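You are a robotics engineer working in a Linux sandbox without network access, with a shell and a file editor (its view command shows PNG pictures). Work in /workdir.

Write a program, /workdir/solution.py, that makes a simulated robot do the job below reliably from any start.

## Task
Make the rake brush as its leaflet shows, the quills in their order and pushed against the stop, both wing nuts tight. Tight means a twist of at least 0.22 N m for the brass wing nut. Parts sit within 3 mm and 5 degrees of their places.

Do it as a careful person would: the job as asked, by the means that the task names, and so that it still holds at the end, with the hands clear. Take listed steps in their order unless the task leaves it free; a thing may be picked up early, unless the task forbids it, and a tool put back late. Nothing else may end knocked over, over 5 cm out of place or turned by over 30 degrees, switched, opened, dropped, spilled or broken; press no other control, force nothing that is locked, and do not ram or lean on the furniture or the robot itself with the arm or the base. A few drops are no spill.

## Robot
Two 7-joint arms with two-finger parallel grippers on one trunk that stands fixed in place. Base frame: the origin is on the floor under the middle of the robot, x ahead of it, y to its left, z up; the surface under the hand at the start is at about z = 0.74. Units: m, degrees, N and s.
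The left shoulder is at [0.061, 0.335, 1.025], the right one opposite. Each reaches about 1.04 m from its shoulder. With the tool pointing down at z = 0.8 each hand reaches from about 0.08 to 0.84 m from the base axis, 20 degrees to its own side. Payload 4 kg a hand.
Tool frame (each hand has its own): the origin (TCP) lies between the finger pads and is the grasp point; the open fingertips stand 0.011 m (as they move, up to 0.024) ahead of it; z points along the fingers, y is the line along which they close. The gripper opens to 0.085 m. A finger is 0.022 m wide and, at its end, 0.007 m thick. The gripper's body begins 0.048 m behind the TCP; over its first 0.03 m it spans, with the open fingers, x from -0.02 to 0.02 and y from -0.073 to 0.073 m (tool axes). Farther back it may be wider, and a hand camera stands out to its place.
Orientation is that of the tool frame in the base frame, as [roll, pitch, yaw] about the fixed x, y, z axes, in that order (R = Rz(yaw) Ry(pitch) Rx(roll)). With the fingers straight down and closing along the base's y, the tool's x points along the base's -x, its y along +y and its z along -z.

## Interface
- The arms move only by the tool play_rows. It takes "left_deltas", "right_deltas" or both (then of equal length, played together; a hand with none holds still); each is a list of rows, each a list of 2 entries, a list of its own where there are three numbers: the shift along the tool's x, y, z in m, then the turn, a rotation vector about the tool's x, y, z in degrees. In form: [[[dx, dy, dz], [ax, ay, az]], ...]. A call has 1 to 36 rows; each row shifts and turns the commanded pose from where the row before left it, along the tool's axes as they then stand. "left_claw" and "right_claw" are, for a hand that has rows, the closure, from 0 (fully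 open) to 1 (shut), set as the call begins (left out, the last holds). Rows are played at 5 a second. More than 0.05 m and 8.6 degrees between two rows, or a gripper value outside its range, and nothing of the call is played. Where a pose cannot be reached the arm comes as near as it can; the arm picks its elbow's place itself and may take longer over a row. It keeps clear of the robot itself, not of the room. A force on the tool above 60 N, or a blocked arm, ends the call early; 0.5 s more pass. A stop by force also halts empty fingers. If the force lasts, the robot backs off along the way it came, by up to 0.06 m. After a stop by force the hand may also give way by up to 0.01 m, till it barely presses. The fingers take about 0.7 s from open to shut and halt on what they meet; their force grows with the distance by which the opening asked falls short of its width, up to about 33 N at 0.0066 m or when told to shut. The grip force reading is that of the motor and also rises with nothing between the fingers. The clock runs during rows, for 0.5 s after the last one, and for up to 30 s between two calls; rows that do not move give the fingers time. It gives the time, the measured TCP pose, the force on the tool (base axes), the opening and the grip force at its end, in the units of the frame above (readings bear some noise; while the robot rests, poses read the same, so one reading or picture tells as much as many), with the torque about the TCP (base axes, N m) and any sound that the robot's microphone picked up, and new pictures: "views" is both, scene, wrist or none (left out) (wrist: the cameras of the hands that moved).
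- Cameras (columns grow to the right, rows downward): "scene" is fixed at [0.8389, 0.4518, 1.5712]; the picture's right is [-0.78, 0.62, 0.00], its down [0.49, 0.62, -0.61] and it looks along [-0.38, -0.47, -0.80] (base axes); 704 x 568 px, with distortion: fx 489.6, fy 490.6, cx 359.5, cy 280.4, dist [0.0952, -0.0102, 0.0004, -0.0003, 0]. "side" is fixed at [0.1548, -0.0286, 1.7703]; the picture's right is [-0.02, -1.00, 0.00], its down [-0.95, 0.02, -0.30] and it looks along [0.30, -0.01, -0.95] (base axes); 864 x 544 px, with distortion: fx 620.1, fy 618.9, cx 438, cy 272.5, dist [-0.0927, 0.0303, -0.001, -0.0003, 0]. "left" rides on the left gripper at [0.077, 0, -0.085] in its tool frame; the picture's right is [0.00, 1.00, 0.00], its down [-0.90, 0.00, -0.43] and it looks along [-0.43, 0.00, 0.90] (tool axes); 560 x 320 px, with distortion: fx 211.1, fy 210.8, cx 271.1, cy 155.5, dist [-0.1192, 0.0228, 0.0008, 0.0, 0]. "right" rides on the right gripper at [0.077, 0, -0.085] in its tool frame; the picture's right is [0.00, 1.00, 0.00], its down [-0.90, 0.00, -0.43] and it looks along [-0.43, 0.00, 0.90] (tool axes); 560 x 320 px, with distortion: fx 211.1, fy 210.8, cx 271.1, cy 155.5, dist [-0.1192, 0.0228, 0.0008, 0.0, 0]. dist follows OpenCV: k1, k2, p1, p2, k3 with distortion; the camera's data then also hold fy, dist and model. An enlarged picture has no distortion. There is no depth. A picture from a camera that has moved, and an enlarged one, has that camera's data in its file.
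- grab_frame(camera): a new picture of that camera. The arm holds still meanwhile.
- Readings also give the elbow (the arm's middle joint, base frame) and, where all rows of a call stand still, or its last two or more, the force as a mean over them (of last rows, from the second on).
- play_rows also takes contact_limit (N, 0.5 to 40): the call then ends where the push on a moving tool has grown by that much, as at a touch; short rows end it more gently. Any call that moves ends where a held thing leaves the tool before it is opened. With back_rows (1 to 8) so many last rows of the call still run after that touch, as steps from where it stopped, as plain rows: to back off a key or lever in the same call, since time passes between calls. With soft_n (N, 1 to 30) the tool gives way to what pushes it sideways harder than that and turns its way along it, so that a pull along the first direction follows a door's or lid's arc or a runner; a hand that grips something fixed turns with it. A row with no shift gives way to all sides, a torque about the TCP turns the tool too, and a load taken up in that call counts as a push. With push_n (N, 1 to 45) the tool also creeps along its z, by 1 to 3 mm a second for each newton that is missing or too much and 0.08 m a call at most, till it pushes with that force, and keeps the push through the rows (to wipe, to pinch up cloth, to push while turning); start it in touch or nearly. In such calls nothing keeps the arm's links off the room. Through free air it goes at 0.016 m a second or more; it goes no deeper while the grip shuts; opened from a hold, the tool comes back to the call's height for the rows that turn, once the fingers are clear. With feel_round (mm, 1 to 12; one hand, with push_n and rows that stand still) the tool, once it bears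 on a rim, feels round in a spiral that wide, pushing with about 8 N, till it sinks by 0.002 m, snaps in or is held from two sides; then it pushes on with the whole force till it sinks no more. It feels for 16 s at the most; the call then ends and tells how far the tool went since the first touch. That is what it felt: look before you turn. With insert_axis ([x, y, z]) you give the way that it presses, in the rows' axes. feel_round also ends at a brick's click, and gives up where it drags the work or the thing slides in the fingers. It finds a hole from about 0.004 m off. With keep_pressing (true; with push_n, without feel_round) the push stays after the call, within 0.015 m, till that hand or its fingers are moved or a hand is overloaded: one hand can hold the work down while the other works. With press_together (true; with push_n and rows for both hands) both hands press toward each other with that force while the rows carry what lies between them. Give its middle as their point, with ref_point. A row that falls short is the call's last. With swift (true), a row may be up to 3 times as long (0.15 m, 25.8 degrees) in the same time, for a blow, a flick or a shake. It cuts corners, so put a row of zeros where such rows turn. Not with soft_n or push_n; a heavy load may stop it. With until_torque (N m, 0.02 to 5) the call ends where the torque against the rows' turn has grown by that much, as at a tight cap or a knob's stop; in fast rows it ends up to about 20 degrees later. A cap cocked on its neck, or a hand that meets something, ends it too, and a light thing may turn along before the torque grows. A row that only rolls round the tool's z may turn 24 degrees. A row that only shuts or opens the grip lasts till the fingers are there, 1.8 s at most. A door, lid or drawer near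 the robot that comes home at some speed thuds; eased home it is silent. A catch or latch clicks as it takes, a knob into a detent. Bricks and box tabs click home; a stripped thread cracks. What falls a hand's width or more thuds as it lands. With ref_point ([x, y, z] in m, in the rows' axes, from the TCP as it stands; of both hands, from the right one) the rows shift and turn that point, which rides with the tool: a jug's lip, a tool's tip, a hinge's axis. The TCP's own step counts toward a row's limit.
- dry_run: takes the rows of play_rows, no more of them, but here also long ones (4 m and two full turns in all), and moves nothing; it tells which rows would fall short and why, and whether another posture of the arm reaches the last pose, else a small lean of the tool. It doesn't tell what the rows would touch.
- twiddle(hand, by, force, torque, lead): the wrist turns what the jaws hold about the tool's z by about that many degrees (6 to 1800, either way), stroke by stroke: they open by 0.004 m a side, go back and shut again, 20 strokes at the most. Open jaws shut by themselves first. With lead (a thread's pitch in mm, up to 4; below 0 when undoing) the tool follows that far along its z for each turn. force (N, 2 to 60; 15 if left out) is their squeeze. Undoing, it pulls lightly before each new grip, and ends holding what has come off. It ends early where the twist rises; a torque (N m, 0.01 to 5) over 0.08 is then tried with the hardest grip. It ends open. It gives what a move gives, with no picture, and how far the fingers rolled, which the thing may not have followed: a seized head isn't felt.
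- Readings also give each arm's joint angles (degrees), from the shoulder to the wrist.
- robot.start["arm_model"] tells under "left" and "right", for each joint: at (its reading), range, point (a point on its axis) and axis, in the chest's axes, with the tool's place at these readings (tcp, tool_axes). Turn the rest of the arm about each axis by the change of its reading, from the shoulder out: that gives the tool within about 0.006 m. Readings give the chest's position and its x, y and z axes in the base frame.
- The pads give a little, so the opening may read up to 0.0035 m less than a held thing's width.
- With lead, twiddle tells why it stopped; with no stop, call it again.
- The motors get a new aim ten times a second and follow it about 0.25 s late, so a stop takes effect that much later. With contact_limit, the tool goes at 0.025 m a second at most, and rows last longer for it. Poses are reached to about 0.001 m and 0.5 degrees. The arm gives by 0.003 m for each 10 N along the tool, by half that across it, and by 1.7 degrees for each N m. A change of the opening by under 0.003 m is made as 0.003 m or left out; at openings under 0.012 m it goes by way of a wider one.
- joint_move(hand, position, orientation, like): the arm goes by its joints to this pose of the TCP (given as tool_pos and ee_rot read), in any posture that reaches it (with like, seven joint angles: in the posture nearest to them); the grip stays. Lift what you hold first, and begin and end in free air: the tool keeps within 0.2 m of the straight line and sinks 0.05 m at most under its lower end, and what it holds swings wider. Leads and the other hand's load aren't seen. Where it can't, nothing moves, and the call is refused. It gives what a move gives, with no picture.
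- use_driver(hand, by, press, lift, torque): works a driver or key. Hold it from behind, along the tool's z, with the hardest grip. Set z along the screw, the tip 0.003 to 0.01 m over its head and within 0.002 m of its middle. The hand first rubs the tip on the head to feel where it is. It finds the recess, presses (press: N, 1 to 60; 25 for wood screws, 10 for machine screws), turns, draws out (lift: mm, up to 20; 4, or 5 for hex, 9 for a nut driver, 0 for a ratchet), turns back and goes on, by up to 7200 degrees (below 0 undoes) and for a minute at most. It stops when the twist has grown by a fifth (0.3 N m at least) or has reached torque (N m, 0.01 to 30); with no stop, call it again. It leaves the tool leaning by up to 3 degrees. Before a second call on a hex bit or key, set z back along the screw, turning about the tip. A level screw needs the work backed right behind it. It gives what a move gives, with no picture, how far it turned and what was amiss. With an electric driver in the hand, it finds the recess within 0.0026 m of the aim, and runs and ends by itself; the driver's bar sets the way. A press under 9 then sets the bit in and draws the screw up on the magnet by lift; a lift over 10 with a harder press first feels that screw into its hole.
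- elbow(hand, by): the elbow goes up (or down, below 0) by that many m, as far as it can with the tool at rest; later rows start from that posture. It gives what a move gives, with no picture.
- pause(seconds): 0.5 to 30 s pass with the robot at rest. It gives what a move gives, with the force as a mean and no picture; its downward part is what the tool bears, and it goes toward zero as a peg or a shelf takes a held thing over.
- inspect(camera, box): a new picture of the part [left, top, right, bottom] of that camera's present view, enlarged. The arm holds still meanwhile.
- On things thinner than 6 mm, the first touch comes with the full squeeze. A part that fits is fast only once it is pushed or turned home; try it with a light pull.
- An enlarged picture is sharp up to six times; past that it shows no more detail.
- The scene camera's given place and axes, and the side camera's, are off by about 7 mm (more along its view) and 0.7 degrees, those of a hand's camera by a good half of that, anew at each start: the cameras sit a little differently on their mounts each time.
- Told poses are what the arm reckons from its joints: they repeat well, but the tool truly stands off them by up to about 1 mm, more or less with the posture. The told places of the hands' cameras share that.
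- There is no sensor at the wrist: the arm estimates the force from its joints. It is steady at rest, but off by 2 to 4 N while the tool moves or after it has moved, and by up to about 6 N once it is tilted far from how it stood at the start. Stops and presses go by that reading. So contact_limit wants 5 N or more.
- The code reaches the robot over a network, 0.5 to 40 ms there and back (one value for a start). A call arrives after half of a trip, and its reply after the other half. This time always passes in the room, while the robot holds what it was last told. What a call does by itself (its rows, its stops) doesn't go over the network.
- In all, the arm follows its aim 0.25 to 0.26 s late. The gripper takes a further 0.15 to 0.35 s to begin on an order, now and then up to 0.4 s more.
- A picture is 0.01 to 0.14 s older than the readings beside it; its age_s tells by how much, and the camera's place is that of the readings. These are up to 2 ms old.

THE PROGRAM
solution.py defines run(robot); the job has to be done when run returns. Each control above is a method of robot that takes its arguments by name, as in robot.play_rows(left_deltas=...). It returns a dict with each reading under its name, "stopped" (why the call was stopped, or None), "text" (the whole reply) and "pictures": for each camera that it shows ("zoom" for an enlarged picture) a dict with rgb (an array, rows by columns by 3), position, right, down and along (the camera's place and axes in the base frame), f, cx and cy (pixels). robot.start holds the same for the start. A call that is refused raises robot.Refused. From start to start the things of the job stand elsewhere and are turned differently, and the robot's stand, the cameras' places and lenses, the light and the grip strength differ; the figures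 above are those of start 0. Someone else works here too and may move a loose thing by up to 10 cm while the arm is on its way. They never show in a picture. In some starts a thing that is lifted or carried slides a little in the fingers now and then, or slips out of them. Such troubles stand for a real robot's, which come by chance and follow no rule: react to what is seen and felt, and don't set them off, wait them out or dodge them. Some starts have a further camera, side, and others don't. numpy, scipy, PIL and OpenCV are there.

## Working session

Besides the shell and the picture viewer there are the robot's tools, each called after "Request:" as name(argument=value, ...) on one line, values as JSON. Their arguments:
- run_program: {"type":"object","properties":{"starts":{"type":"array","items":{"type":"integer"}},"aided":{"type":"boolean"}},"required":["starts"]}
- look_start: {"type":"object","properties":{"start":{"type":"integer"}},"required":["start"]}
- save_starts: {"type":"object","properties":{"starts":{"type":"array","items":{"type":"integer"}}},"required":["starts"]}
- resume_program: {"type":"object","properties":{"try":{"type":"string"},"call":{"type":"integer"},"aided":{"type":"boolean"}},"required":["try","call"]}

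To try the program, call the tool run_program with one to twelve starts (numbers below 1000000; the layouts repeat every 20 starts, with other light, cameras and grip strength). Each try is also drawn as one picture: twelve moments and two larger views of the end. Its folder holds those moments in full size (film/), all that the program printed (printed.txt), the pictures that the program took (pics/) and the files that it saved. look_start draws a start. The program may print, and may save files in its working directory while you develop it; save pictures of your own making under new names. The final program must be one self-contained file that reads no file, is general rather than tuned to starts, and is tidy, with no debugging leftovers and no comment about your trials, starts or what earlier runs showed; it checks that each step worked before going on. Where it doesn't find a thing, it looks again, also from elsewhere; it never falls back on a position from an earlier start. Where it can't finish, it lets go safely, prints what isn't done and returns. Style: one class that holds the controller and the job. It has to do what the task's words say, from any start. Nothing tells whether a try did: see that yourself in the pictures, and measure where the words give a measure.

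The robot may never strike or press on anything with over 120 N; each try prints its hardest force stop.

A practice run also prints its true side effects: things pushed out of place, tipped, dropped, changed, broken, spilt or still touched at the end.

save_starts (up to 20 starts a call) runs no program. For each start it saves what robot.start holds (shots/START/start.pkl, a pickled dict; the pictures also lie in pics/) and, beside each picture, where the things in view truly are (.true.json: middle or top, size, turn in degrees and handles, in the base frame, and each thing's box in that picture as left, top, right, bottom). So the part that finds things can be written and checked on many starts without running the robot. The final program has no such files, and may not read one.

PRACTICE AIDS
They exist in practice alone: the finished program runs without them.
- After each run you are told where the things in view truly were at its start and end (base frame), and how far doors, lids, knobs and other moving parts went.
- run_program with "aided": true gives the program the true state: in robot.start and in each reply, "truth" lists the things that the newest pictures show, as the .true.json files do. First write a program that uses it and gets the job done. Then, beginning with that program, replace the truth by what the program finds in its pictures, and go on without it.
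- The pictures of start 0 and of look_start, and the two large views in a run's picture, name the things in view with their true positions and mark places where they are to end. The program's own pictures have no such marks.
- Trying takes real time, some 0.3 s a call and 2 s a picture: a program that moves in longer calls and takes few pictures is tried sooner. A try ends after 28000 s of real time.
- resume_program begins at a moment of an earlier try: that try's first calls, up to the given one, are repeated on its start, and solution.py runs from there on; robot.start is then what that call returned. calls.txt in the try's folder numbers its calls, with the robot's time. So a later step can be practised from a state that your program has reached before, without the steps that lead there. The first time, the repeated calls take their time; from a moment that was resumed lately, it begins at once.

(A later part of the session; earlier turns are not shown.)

```bash
cd /workdir && wc -l src/*.py && cat build.sh && cat src/a_head.py | sed -n 1,420p
```

```text
  583 src/a_head.py
  663 src/b_job.py
 1246 total
#!/bin/bash
# build.sh [extra files...] -> solution.py
cd /workdir; cat src/a_head.py src/b_job.py "$@" > solution.py; python -c "import ast;ast.parse(open('solution.py').read())" && wc -l solution.py
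"""Makes the rake brush: seven quills, the cork strip, the red clamp bar and two wing nuts.

Things are found with the hand cameras, first roughly on a plan of the table top, then exactly by
fitting their outlines to close pictures. Every step is looked at afterwards and redone if need be.
Poses are 4 x 4 matrices in the base frame, in metres and degrees; shapes are given in millimetres.
"""
import itertools
from types import SimpleNamespace

import cv2
import numpy as np
from scipy.spatial.transform import Rotation

MM = 0.001
TABLE = 0.74
UP = np.array([0.0, 0.0, 1.0])
SIDE = {"left": 1, "right": -1}
OTHER = {"left": "right", "right": "left"}
JAW = 0.085
STILL = [[0, 0, 0], [0, 0, 0]]
TRAVEL_HEIGHT = TABLE + 0.09

PLAN_CELL = 2 * MM
PLAN_CORNER = np.array([0.16, -0.56])
PLAN_SHAPE = (370, 560)


# Poses

def wrap(angle, period=360.0):
    return (angle + period / 2) % period - period / 2


def frame(origin=(0, 0, 0), yaw=0.0, pitch=0.0):
    pose = np.eye(4)
    pose[:3, :3] = Rotation.from_euler("ZY", [yaw, pitch], degrees=True).as_matrix()
    pose[:3, 3] = origin
    return pose


def nudge(step):
    """The pose of a shift followed by a rotation vector, six numbers in all."""
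    pose = np.eye(4)
    pose[:3, :3] = Rotation.from_rotvec(step[3:6], degrees=True).as_matrix()
    pose[:3, 3] = step[:3]
    return pose


def gap(start, end):
    """The step that leads from one pose to another, in the axes of the first."""
    change = np.linalg.inv(start) @ end
    return np.r_[change[:3, 3], Rotation.from_matrix(change[:3, :3]).as_rotvec(degrees=True)]


def carry(pose, points):
    return np.asarray(points, float) @ pose[:3, :3].T + pose[:3, 3]


def placed(thing, pose):
    return [carry(pose, solid) for solid in thing.solids]


def raised(pose, height):
    return frame(height * UP) @ pose


def distance(one, other):
    """How far apart two poses are, seen from above."""
    return np.linalg.norm(one[:2, 3] - other[:2, 3])


def yaw_of(pose):
    return np.degrees(np.arctan2(-pose[0, 1], pose[1, 1]))


def lean_of(pose):
    return np.degrees(np.arcsin(pose[2, 0]))


def hand_pose(tcp, yaw, lean=0.0):
    """Fingers down. At yaw 0 the camera is on the robot's side; a lean above 0 lifts the camera."""
    return frame(tcp, yaw, lean) @ np.diag([-1.0, 1.0, -1.0, 1.0])


def tip_reach(opening):
    """How far the fingertips stand ahead of the TCP."""
    return MM * np.interp(opening / MM, [17, 26, 34, 43, 51, 68, 85], [24.2, 23.8, 23.2, 22.0, 20.8, 16.9, 11.3])


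def pinch(tips, yaw, opening, lean=0.0):
    """The hand's pose that has the middle between the fingertips at tips."""
    return hand_pose(tips, yaw, lean) @ frame(-tip_reach(opening) * UP)


def arm_vector(hand, tool):
    """From the shoulder to the wrist."""
    return tool[:3, 3] - 0.309 * tool[:3, 2] - (0.061, 0.335 * SIDE[hand], 1.025)


def strain(hand, tool, margin=0.0):
    """How far a pose lies outside the arm's reach."""
    length = np.linalg.norm(arm_vector(hand, tool))
    return max(0, 0.248 + margin - length, length + margin - 0.72)


def easy_spans(rise):
    """The least and the most level distance from the shoulder for a wrist that is so much higher. Any nearer, and the
    elbow would fold up or tip over the shoulder."""
    folded, tipped, stretched = np.sqrt(np.clip([0.28 ** 2 - rise ** 2, 0.314 ** 2 - (rise - 0.416) ** 2,
                                                 0.7 ** 2 - rise ** 2], 0, None))
    return max(folded, tipped + 0.058), stretched


def easy_yaw(hand, yaw):
    """Of yaw and its opposite, the one nearer to the middle of the wrist's range."""
    return wrap(yaw - 155 * SIDE[hand], 180) + 155 * SIDE[hand]


# Parts: each is a list of convex solids with their colours

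def block(xs, ys, zs):
    return MM * np.array(list(itertools.product(xs, ys, zs)), float)


def grid(xs, ys, step=8):
    """Points all over a rectangle given in millimetres."""
    counts = [int(abs(high - low) / step) + 2 for low, high in (xs, ys)]
    return block(np.linspace(*xs, counts[0]), np.linspace(*ys, counts[1]), (0,))


def rod(axis, *rings, at=(0, 0)):
    """A round solid along an axis, from (place, radius) pairs."""
    angles = np.linspace(0, 2 * np.pi, 24, endpoint=False)
    circle = np.c_[np.cos(angles), np.sin(angles)]
    return MM * np.vstack([np.insert(at + radius * circle, axis, place, axis=1) for place, radius in rings])


def finger_solids(opening):
    half, tip = opening / 2 / MM, tip_reach(opening) / MM
    solids = [block((-22, 22), (-45, 45), (-80, -46))]
    for side in (-1, 1):
        solids.append(block((-12, 12), (side * (half - 0.7), side * (half + 14)), (tip - 40, tip + 1)))
        solids.append(np.vstack([block((-16, 16), (side * (half - 1), side * (half + 27)), (tip - 55, tip - 37)),
                                 block((-21, 21), (side * 5, side * 72), (-70,))]))
    return solids


def hold(point, width, opening, cost=0.0, final=False, turn=180, leans=(0, 0), other_widths=()):
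    """A way to pinch a part: the fingertips' place in its frame, its width there and the opening around it (mm), the
    hand's yaw relative to it, and the hand's leans at taking and at setting down. A final hold serves to mount the
    part; the others only get it out of a tight spot."""
    return SimpleNamespace(point=MM * np.array(point), width=width * MM, widths=MM * np.array([width, *other_widths]),
                           opening=opening * MM, cost=cost + 0.06 * (not final), final=final, turn=turn, leans=leans)


def part(name, solids, colours, marks, edged, level, spread, holds, period=360):
    """marks: the groups of solids that give it away on the plan; edged: how many solids have a sharp outline;
    level: how high its origin usually lies; spread: how far it may be off a pose from the plan (mm, degrees)."""
    corners = np.vstack(solids)
    return SimpleNamespace(name=name, solids=solids, colours=colours, marks=marks, edged=edged, level=level * MM,
                           spread=spread, holds=sorted(holds, key=lambda hold: hold.cost), period=period,
                           middle=(corners.min(0) + corners.max(0)) / 2, length=np.ptp(corners, axis=0).max())


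# Ranges of log(red / green) and log(blue / green), taken relative to the table top.
TABLE_TINT = (-0.08, 0.24, -0.1, 0.07)
PAPER_TINT = (0.08, 0.21, 0.075, 0.18)
WOOD_TINT = (0.17, 9, -9, 9)
CORK_TINT = (0.28, 0.56, -0.52, -0.255)
RED_TINT = (0.53, 9, -0.12, 9)
CANE_TINT = (0.05, 0.235, -9, -0.02)
TWINE_TINT = (0.225, 0.42, -0.4, -0.08)
BRASS_TINT = (0.1, 0.6, -9, -0.26)
BRASS_OVER_RED_TINT = (0.1, 9, -9, -0.26)
TUFT_TINTS = {"pine": (0.5, 9, -9, -0.14), "flax": (0.19, 0.46, -9, -0.3), "iris": (-9, 0.04, -9, -0.11),
              "coconut": (0.2, 0.55, -0.16, 0.14)}

# The paddle's origin is on the table between the studs; x runs along the head and y towards the tufts.
STUDS = {"left": -100, "right": 100}
STUD_TOP = 48
BAR_TOP = 40
HEAD = block((-112, 112), (-37.3, 33.2), (0.5, 10))
HANDLE = MM * np.array([(side * x, y, z) for side in (-1, 1) for z in (3, 14.5)
                        for x, y in ((11.2, -37), (15, -141.3), (9.2, -158), (4.6, -161.7))])
STOP = block((-90, 90), (-37, -31.5), (10, 20))
TRIM = [block((-90, 90), (24, 30), (10, 18))] + [rod(2, (10, 3), (STUD_TOP, 3), at=(x, 0)) for x in STUDS.values()]
REAR_TEETH = block((-90, 90), (-30, -24), (10, 18))
PADDLE = part("paddle", [HEAD, HANDLE, STOP] + TRIM, [WOOD_TINT] * 6, [[0], [1]], 3, 0, (5, 5, 0, 0, 0, 3),
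              [hold((0, -54, 3), 24, 42)])

# A quill's origin is the middle of its butt; x runs towards the tuft. The fingers that lay it must come down between
# the studs and the front teeth.
QUILL_SOLIDS = [rod(0, (0, 5), (1, 6), (71.4, 6)), rod(0, (71.4, 7.3), (86.6, 7.3)), rod(0, (88, 6.5), (124, 9))]
QUILL_HOLDS = [hold((along, 0, -depth), 12, opening, cost + abs(along - 43.5) / 500, final=40 < along < 44)
               for along in np.arange(5.5, 60, 2) for opening, depth, cost in ((22, 4, 0), (16, 4, 0.01), (16, 2.5, 0.04))]
QUILL_HOLDS.append(hold((79, 0, -4), 15, 22, 0.05))
QUILLS = {kind: part(kind + " quill", QUILL_SOLIDS, [CANE_TINT, TWINE_TINT, tint], [[0], [2]], 2, 12, (5, 5, 6, 0, 3, 4),
                     QUILL_HOLDS) for kind, tint in TUFT_TINTS.items()}
ORDER = ("pine", "flax", "iris", "coconut", "iris", "flax", "pine")

# A strip's origin is the middle of its underside.
CORK, BAR = (part(name, [block((-112, 112), (-11, 11), (0, thickness))], [tint], [[0]], 1, level, (5, 5, 10, 0, 4, 3),
                  [hold((along, 0, height), 22, 34, abs(along + 18) / 600, True, 0) for along in range(-58, 43, 10)], 180)
             for name, tint, thickness, level, height in (("cork strip", CORK_TINT, 6, 12, 1),
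                                                          ("red clamp bar", RED_TINT, 12, 0, 3)))

# What is laid on the paddle, in the leaflet's order, and where.
LAYERS = [(QUILLS[kind], frame((x * MM, -31.3 * MM, 16 * MM), 90)) for kind, x in zip(ORDER, range(-78, 79, 26))]
LAYERS += [(CORK, frame(22 * MM * UP)), (BAR, frame(28 * MM * UP))]

# A nut's origin is the middle of its base, with the wings along y. It stands upright, lies on its hub with the bore
# along x, is tilted further and rests on its wing tips, or stands on its wings.
WING = ((6, 2), (12, 4.2), (17, 11.2), (16.4, 17), (11.2, 18), (6, 10))
NUT_SOLIDS = [rod(2, (0, 6.6), (0.4, 7), (9.6, 7), (10, 6.6))] + [
    MM * np.array([(x, side * y, z) for x in (-1.5, 1.5) for y, z in WING]) for side in (-1, 1)]
PITCH = 1.0
NUT_DOWN = BAR_TOP + 2.8
# The nuts must be tight to 0.22 N m. The arm's torque reading is only good to about 0.3 N m, so it must show more.
TIGHT_READING = 0.7


def loose_nut(name, pitch, level, x, height, leans, wing):
    """A nut on the table. It is best held by both wing tips, with the fingertips at x and height (mm); else off the
    middle, or across one wing, which is given as (y, thickness). In any of these it may swing round to its hub."""
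    holds = [hold((x, 0, height - level), 34, 46, 0, True) if pitch == 0 else
             hold((x, 0, height - level), 34, 46, -0.06, leans=leans, other_widths=[14])]
    for side in (-1, 1):
        holds.append(hold((x, side * wing[0], height - level), wing[1], wing[1] + 12, turn=90, other_widths=[14]))
        holds.append(hold((x + side * 7, 0, height - level), 34, 46, other_widths=[14]))
    return part(name, [carry(frame(pitch=pitch), solid) for solid in NUT_SOLIDS], [BRASS_TINT] * 3, [[0, 1, 2]], 3, level,
                (4, 4, 0, 8 * (pitch == 90), 0, 10), holds, 360 if pitch % 180 else 180)


NUT = loose_nut("wing nut", 0, 0, 0, 7, (0, 0), (20, 4))
LOOSE_NUTS = [NUT, loose_nut("lying wing nut", 90, 7, 11, 1.6, (-10, 57), (7, 20)),
              loose_nut("tilted wing nut", 123, 11.1, 6, 1.6, (-10, 15), (7, 20)),
              loose_nut("upturned wing nut", 180, 18, 0, 1.6, (-10, 57), (20, 4))]
NUT_OVER_BAR = part("wing nut", NUT_SOLIDS, [BRASS_OVER_RED_TINT] * 3, [], 3, 0, (0.3, 0.3, 4, 0, 0, 15), [])
# A nut that has fallen on the brush may lie any way. It is pinched as low as the brush allows, whatever its width.
NUT_ON_BRUSH = part("fallen wing nut", [rod(2, (10, 12), (45, 12))], [], [], 0, 0, (),
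                    [hold((x, y, z), 4, opening, z / 100 + np.hypot(x, y) / 100 - opening / 500, turn=turn,
                          other_widths=range(10, 42, 6))
                     for x, y in itertools.product((-6, 0, 6), repeat=2) for z in (11, 23, 26, 41)
                     for turn in (0, 90) for opening in (34, 46)])


def grasp_pose(hand, thing, pose, hold=None):
    """The hand's pose for a hold, leaning with the thing. Where either way round will do, the wrist has the choice."""
    hold = hold or thing.holds[0]
    yaw = yaw_of(pose) + hold.turn
    if thing.period == 180 or (hold is not thing.holds[0] and not hold.final):
        flip = easy_yaw(hand, yaw) - yaw
        pose, yaw = pose @ frame(yaw=flip * (thing.period == 180)), yaw + flip
    slope = -lean_of(pose) * np.cos(np.radians(yaw - yaw_of(pose)))
    tips = np.maximum(carry(pose, hold.point), (-9, -9, TABLE + 1.3 * MM))
    return pinch(tips, yaw, hold.width, hold.leans[0] + slope)


def top_of(solids, points):
    """How high the solids stand at each point, each taken as a box along the axes; -1 m where there is none."""
    lows, highs = (np.array([bound(solid, axis=0) for solid in solids]) for bound in (np.min, np.max))
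    inside = ((points[..., None, :2] > lows[:, :2]) & (points[..., None, :2] < highs[:, :2])).all(-1)
    return np.where(inside, highs[:, 2], -1).max(-1)


def headroom(solids, grasp, hold, margin=0):
    """How far the fingers stay above the solids, anywhere between open and shut and with a margin (mm) around them."""
    shut, wide = hold.width / 2 / MM, hold.opening / 2 / MM + margin
    finger = np.vstack([grid((-11 - margin, 11 + margin), (shut, wide + 6.5), 3),
                        grid((-7 - margin, 7 + margin), (shut + 6.5, wide + 11.8), 3) - 6.3 * MM * UP])
    points = carry(grasp, np.vstack([finger, finger * (1, -1, 1)]) + tip_reach(hold.width) * UP)
    return (points[:, 2] - top_of(solids, points)).min()


# Pictures

def camera_pose(picture):
    pose = np.eye(4)
    axes = np.stack([picture["right"], picture["down"], picture["along"]], 1)
    pose[:3, :3] = Rotation.from_matrix(axes).as_matrix()
    pose[:3, 3] = picture["position"]
    return pose


def project(view, points):
    local = (np.asarray(points) - view.pose[:3, 3]) @ view.pose[:3, :3]
    return view.f * local[..., :2] / np.maximum(local[..., 2:], 1e-3) + view.centre


def sample(image, pixels):
    pixels = pixels.astype(np.float32)
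    return cv2.remap(image, pixels[..., 0], pixels[..., 1], cv2.INTER_LINEAR)


def fill(shape, outlines, grow=0):
    """A mask of the convex hulls of some sets of pixels, grown by so many pixels."""
    mask = np.zeros(shape[:2], np.uint8)
    for pixels in outlines:
        cv2.fillConvexPoly(mask, cv2.convexHull(np.round(16 * pixels.clip(-1e4, 1e4)).astype(np.int32)), 1, shift=4)
    return cv2.dilate(mask, cv2.getStructuringElement(cv2.MORPH_ELLIPSE, (2 * grow + 1, 2 * grow + 1))) > 0


def chroma(rgb):
    light = np.log(cv2.GaussianBlur(rgb.astype(np.float32), (0, 0), 0.6) + 4)
    return light[..., ::2] - light[..., 1:2]


def table_chroma(rgb):
    values = chroma(rgb).reshape(-1, 2)
    rough = np.median(values[values.sum(1) < np.percentile(values.sum(1), 35)], axis=0)
    return np.median(values[np.linalg.norm(values - rough, axis=1) < 0.08], axis=0)


def tint_of(rgb, table):
    """Each pixel's hue relative to the table. Wood and brass that glare are given their hue back."""
    tint = chroma(rgb) - table
    tint[..., 0] = np.where(rgb[..., 0] >= 250, np.maximum(tint[..., 0], 0.32), tint[..., 0])
    tint[..., 1] = np.where(rgb[..., 1] >= 246, np.minimum(tint[..., 1], -0.4), tint[..., 1])
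    return tint


def likeness(tint, colour):
    """1 well inside a colour's range, 0 well outside."""
    red, blue = tint[..., 0], tint[..., 1]
    depth = np.minimum.reduce([red - colour[0], colour[1] - red, blue - colour[2], colour[3] - blue])
    return np.clip(0.5 + depth / 0.08, 0, 1)


def unhidden(view, hidden=()):
    """1 where neither the fingers nor the hidden solids are in the picture."""
    solids = [carry(view.tool, solid) for solid in finger_solids(view.opening)] + list(hidden)
    return 1 - fill(view.tint.shape, [project(view, solid) for solid in solids], 1).astype(np.float32)


def outline(view, thing, pose):
    """Points along the thing's outline, in its own frame, with their outward normals in the picture and their solids."""
    hulls, points, normals, owners = [], [], [], []
    for i, solid in enumerate(thing.solids):
        pixels = project(view, carry(pose, solid))
        order = cv2.convexHull(pixels.astype(np.float32), returnPoints=False).ravel()
        sides = np.roll(pixels[order], -1, 0) - pixels[order]
        lengths = np.maximum(np.linalg.norm(sides, axis=1), 1e-9)
        outward = sides[:, ::-1] * (1, -1) / lengths[:, None]
        hulls.append((pixels[order], outward))
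        if i < thing.edged:
            run = np.r_[0, np.cumsum(lengths)]
            at = np.arange(2, run[-1], max(4, run[-1] / 600))
            k = np.searchsorted(run, at) - 1
            share = ((at - run[k]) / lengths[k])[:, None]
            points.append(solid[order[k]] * (1 - share) + solid[np.roll(order, -1)[k]] * share)
            normals.append(outward[k])
            owners.append(np.full(len(k), i))
    points, normals, owners = np.vstack(points), np.vstack(normals), np.concatenate(owners)
    beside = project(view, carry(pose, points)) + 2 * normals
    keep = np.ones(len(points), bool)
    for i, (corners, outward) in enumerate(hulls):
        covers = np.array([j < i or (j > i and thing.colours[j] == thing.colours[i]) for j in range(thing.edged)])
        keep &= ~covers[owners] | (((beside[:, None] - corners) * outward).sum(2).max(1) > 0.5)
    return points[keep], normals[keep], owners[keep]


def find_edges(view, thing, pose, reach, clear):
    """Where the picture shows the thing's outline, within reach (mm) of where pose puts it."""
    points, normals, owners = outline(view, thing, pose)
    pixels = project(view, carry(pose, points))
    if not len(points):
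        return SimpleNamespace(points=points, normals=normals, pixels=pixels, shown=0, scale=1.0)
    scale = MM * view.f / np.linalg.norm(carry(pose, points.mean(0)) - view.pose[:3, 3])
    span = max(int(reach * scale), 2)
    offsets = np.arange(-span - 3, span + 4)
    lines = pixels[:, None] + offsets[:, None] * normals[:, None]
    usable = cv2.erode(sample(clear, lines), np.ones((1, 7), np.uint8)) > 0.99
    tints = sample(view.tint, lines)
    inside = likeness(tints, np.array(thing.colours, np.float32)[owners].T[..., None])
    drop = cv2.filter2D(inside, -1, np.array([[1, 2, 2, 0, -2, -2, -1]]) / 5) * usable
    best = 3 + (drop * (1 - 0.3 * (offsets / span) ** 2))[:, 3:-3].argmax(1)
    each = np.arange(len(points))
    found = usable[:, span + 3] & (drop[each, best] > 0.3)
    across = sample(view.rgb, lines)[each[:, None], best[:, None] + np.arange(-3, 4)] + 1.0
    beyond = across[:, -1:] / np.linalg.norm(across[:, -1:], axis=2, keepdims=True)
    foreign = across - beyond * (across * beyond).sum(2, keepdims=True)
    filled = (foreign * foreign[:, :1]).sum(2) / ((foreign[:, :1] ** 2).sum(2) + 1e-9)
    edge = pixels + (offsets[best] - 3.5 + filled.clip(0, 1).sum(1))[:, None] * normals
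    return SimpleNamespace(points=points[found], normals=normals[found], pixels=edge[found],
                           shown=usable[:, span + 3].sum(), scale=scale)


def align(views, thing, place, count, reaches, hidden=()):
    """Finds the count numbers, each of the order of 1, for which place(numbers) puts the thing's outline on its
    edges in the views. Returns them and, for each view, the share of the outline that is matched."""
    def errors(numbers):
        pose = place(numbers)
        return [((project(view, carry(pose, e.points)) - e.pixels) * e.normals).sum(1) for view, e in zip(views, edges)]

    numbers = np.zeros(count)
    clear = [unhidden(view, hidden) for view in views]
    for reach in reaches:
        pose = place(numbers)
        edges = [find_edges(view, thing, pose, reach, mask) for view, mask in zip(views, clear)]
        slack = np.concatenate([np.full(len(e.points), max(0.7, reach * e.scale / 3)) for e in edges])
        for _ in range(4):
            now = np.concatenate(errors(numbers))
            slopes = np.stack([np.concatenate(errors(numbers + step)) - now for step in 1e-3 * np.eye(count)]) / 1e-3
            weighted = slopes * 0.25 / (1 + (now / slack) ** 2)
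            numbers = numbers - np.linalg.solve(weighted @ slopes.T + np.eye(count), weighted @ now + numbers)
    return numbers, [(np.abs(error) < max(1.5, 0.6 * e.scale)).sum() / max(e.shown, 30)
                     for error, e in zip(errors(numbers), edges)]


def fit(views, thing, guess, spread=None, hidden=(), reaches=(6, 4, 2, 1.2)):
    """The thing's pose near guess, and how well the worst of the views bears it out (0 to 1)."""
    spread = np.array(spread or thing.spread) * (MM, MM, MM, 1, 1, 1)
    numbers, shares = align(views, thing, lambda numbers: guess @ nudge(numbers * spread), 6, reaches, hidden)
    return guess @ nudge(numbers * spread), min(shares)


def tuft_kind(view, pose):
    """The kind of quill whose colour the tuft of the quill at pose has."""
    tints = view.tint[fill(view.tint.shape, [project(view, carry(pose, rod(0, (92, 4), (115, 4))))])]
    return max(TUFT_TINTS, key=lambda kind: likeness(tints, TUFT_TINTS[kind]).sum())
```

```bash
cd /workdir && sed -n 420,600p src/a_head.py
```

```text
    return max(TUFT_TINTS, key=lambda kind: likeness(tints, TUFT_TINTS[kind]).sum())


def fit_mount(views, paddle):
    """How a camera truly sits on its mount, from several views of the paddle; also the paddle and the match."""
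    def place(numbers):
        for view in views:
            view.pose = view.told @ nudge(numbers[:6] * spread[:6])
        return paddle @ frame((*(numbers * spread)[6:8], 0), numbers[8] * spread[8])

    spread = np.array([5 * MM, 5 * MM, 5 * MM, 0.6, 0.6, 0.6, 10 * MM, 10 * MM, 5])
    numbers, shares = align(views, PADDLE, place, 9, (12, 8, 4, 2, 1.2, 1.2))
    return nudge(numbers[:6] * spread[:6]), place(numbers), min(shares)


# The plan: the table top's tint as seen from straight above, NaN where it has not been seen

def cells(points):
    """Column and row on the plan."""
    return ((np.asarray(points)[..., :2] - PLAN_CORNER) / PLAN_CELL)[..., ::-1]


def draw_plan(plan, views):
    """Enters some views on the plan, taking each cell from the one that looks down on it most steeply."""
    ground = PLAN_CORNER + PLAN_CELL * np.moveaxis(np.indices(PLAN_SHAPE), 0, -1)
    points = np.dstack([ground, np.full(PLAN_SHAPE, TABLE + 13 * MM)])
    best = np.full(PLAN_SHAPE, 0.65)
    for view in views:
        pixels = project(view, points)
        rays = view.pose[:3, 3] - points
        steepness = rays[..., 2] / np.linalg.norm(rays, axis=2) * (sample(unhidden(view), pixels) > 0.99)
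        plan[steepness > best] = sample(view.tint, pixels)[steepness > best]
        best = np.maximum(best, steepness)


def match(plan, thing, near=None):
    """The places on the plan, or on the part of it near a pose, that look like the thing: (score, pose), best first."""
    radius = int(np.linalg.norm(np.vstack(thing.solids)[:, :2], axis=1).max() / PLAN_CELL) + 6
    size = (2 * radius + 1,) * 2
    low, high = np.zeros(2, int), PLAN_SHAPE
    if near is not None:
        middle = cells(near[:3, 3])[::-1].astype(int)
        low, high = (middle - radius - 10).clip(0), middle + radius + 10
    window = plan[low[0]:high[0], low[1]:high[1]]
    layers = [np.nan_to_num(2 * likeness(window, thing.colours[mark[0]]) - 1) for mark in thing.marks]
    best, heading = np.zeros(window.shape[:2], np.float32), np.zeros(window.shape[:2])
    for yaw in range(0, thing.period, 4 if radius > 30 else 10):
        shapes = [carry(frame(yaw=yaw), solid)[:, 1::-1] / PLAN_CELL + radius for solid in thing.solids]
        score = 1.0
        for mark, layer in zip(thing.marks, layers):
            inside = fill(size, [shapes[i] for i in mark])
            around = fill(size, [shapes[i] for i in mark], 4) & ~fill(size, shapes, 1)
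            kernel = (inside / inside.sum() - around / around.sum()) / 2
            score = np.minimum(score, cv2.filter2D(layer, -1, kernel, borderType=cv2.BORDER_CONSTANT))
        heading[score > best] = yaw
        best = np.maximum(best, score)
    peaks = np.argwhere((best > 0.3) & (best == cv2.dilate(best, np.ones((15, 15), np.uint8))))
    found = [(best[i, j], frame((*(PLAN_CORNER + PLAN_CELL * (low + (i, j))), TABLE + thing.level), heading[i, j]))
             for i, j in peaks]
    if near is not None:
        found = [(score, pose) for score, pose in found if distance(pose, near) < 20 * MM]
    return sorted(found, key=lambda item: -item[0])


def erase(plan, solids):
    plan[fill(PLAN_SHAPE, [cells(solid) for solid in solids], 2)] = 0


def surround(plan, pose, colour):
    """How much of a small ring around a pose has a colour."""
    ring = carry(pose, rod(2, (0, 28)))
    return np.nan_to_num(likeness(sample(plan, cells(ring)[None]), colour)).mean()


def free_room(plan, ignored=(), to_edge=True):
    """For each cell of the plan, the distance to the nearest thing on the table or to its edge. Stains do not count."""
    taken = (np.nan_to_num(likeness(plan, TABLE_TINT)) < 0.5) & ~fill(PLAN_SHAPE, [cells(solid) for solid in ignored], 2)
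    _, patches = cv2.connectedComponents(cv2.medianBlur(taken.astype(np.uint8), 3))
    brass = np.bincount(patches.ravel(), (likeness(plan, BRASS_TINT) > 0.5).ravel())
    solid = (np.bincount(patches.ravel()) > 80) | (brass > 8)
    solid[patches[0, 0]] = to_edge
    return PLAN_CELL * cv2.distanceTransform(((patches == 0) | ~solid[patches]).astype(np.uint8), cv2.DIST_L2, 3)


def room_at(room, points):
    return sample(room, cells(points))


def crowding(room, grasp, hold):
    """How much of the ground under the open fingers is taken, or nearly so (0 to 1)."""
    half = hold.opening / 2 / MM
    fingers = np.vstack([grid((-11, 11), (side * half, side * (half + 13)), 4) for side in (-1, 1)])
    return (1 - room_at(room, carry(grasp, fingers + tip_reach(hold.opening) * UP)[None]) / (4 * MM)).clip(0).mean()


def footprint(thing):
    corners = np.vstack(thing.solids) / MM
    return grid(*np.c_[corners.min(0), corners.max(0)][:2])


def leaflet_front(plan, paddle):
    """The x from which on the leaflet's stand may be in the way. It is the large pale patch beyond the paddle."""
    paper = (likeness(plan, PAPER_TINT) > 0.5).astype(np.uint8)
    paper[:int(cells(paddle[:3, 3])[1])] = 0
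    patches = cv2.connectedComponentsWithStats(cv2.morphologyEx(paper, cv2.MORPH_OPEN, np.ones((3, 3))))[2][1:]
    large = patches[patches[:, cv2.CC_STAT_AREA] > 500]
    return PLAN_CORNER[0] + PLAN_CELL * large[:, cv2.CC_STAT_TOP].min(initial=PLAN_SHAPE[0])


PADDLE_GROUND = np.vstack([grid((-112, 112), (-37, 33)), grid((-15, 15), (-162, -37))])
BRUSH_GROUND = block((-125, 125), (-40, 105), (0,))
WORK_GROUND = np.vstack([grid((-88, 88), (33, 102)), grid((-28, 28), (-140, -110))])


def work_place(room, paddle):
    """Where the paddle should lie: with room for the tufts, in easy reach of both arms, and little moved."""
    shifts = grid((-200, 200), (-200, 200), 10)
    shifts -= shifts[np.linalg.norm(shifts, axis=1).argmin()]
    origins = paddle[:3, 3] + shifts
    stretch = np.max([np.linalg.norm(origins[:, :2] - (0.061, 0.335 * SIDE[hand]), axis=1) - reach
                      for hand, reach in (("left", 0.66), ("right", 0.63))], axis=0)
    options = []
    for turn in range(-180, 180, 5):
        turned = frame(yaw=yaw_of(paddle) + turn)
        own, work = (room_at(room, origins[:, None] + carry(turned, ground)).min(1)
                     for ground in (PADDLE_GROUND, WORK_GROUND))
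        moved = np.linalg.norm(shifts, axis=1) / 0.1 + abs(turn) / 90
        costs = (moved + 2 * (moved > 0) + (stretch.clip(0) / 0.015) ** 2 + ((0.43 - origins[:, 0]).clip(0) / 0.02) ** 2
                 + (max(0, abs(wrap(yaw_of(turned) + 90)) - 15) / 14) ** 2
                 + ((0.018 - own).clip(0) / 0.007) ** 2 + ((0.024 - work).clip(0) / 0.008) ** 2
                 + 1000 * (np.minimum(own, work) < 3 * MM))
        options.append((costs.min(), frame(origins[costs.argmin()]) @ turned))
    return min(options, key=lambda option: option[0])[1]


def over_brush(paddle, points):
    return top_of([BRUSH_GROUND], carry(np.linalg.inv(paddle), points)) >= 0


def free_place(room, paddle, load, lean, takers):
    """The hand's pose for setting a load down: on a free spot that the takers reach, and clear of the brush."""
    side, options = SIDE[load.hand], []
    body = block((0,), (-75, 0, 75), (-40, -90, -140, -190))
    ground = carry(load.grip, footprint(load.thing))
    for spot in carry(paddle, grid((-45 * side, -330 * side), (-260, 40), 15)):
        reach = sum(strain(hand, hand_pose(spot, 0), 0.06) for hand in {load.hand, *takers})
        for yaw in range(60, 121 if lean else 241, 20):
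            pose = pinch(spot, yaw * side, 0, lean)
            covered = carry(pose, ground)
            options.append((distance(pose, load.origin) + 30 * max(0, 0.035 - room_at(room, covered[None]).min())
                            + over_brush(paddle, np.vstack([carry(pose, body), covered])).sum()
                            + 30 * (reach + strain(load.hand, raised(pose, 0.05), 0.05)), pose))
    return min(options, key=lambda option: option[0])[1]


def odd_spot(before, after, brush):
    """Where on the brush two pictures differ most, in the paddle's frame, and by how much. Each is (view, paddle)."""
    points = grid((-124, 124), (-42, 104), 1).reshape(250, -1, 3)
    points[..., 2] = top_of(brush, points).clip(0)
    old, new = (np.log(sample(cv2.GaussianBlur(view.rgb, (0, 0), 1.5), project(view, carry(paddle, points))) + 10.0)
                for view, paddle in (before, after))
    change = np.linalg.norm(new - old - np.median(new - old, axis=(0, 1)), axis=2)
    change = cv2.GaussianBlur(change * (points[..., 2] < 0.06), (0, 0), 5) * (points[..., 2] > 0)
    return points.reshape(-1, 3)[change.argmax()], change.max()
```

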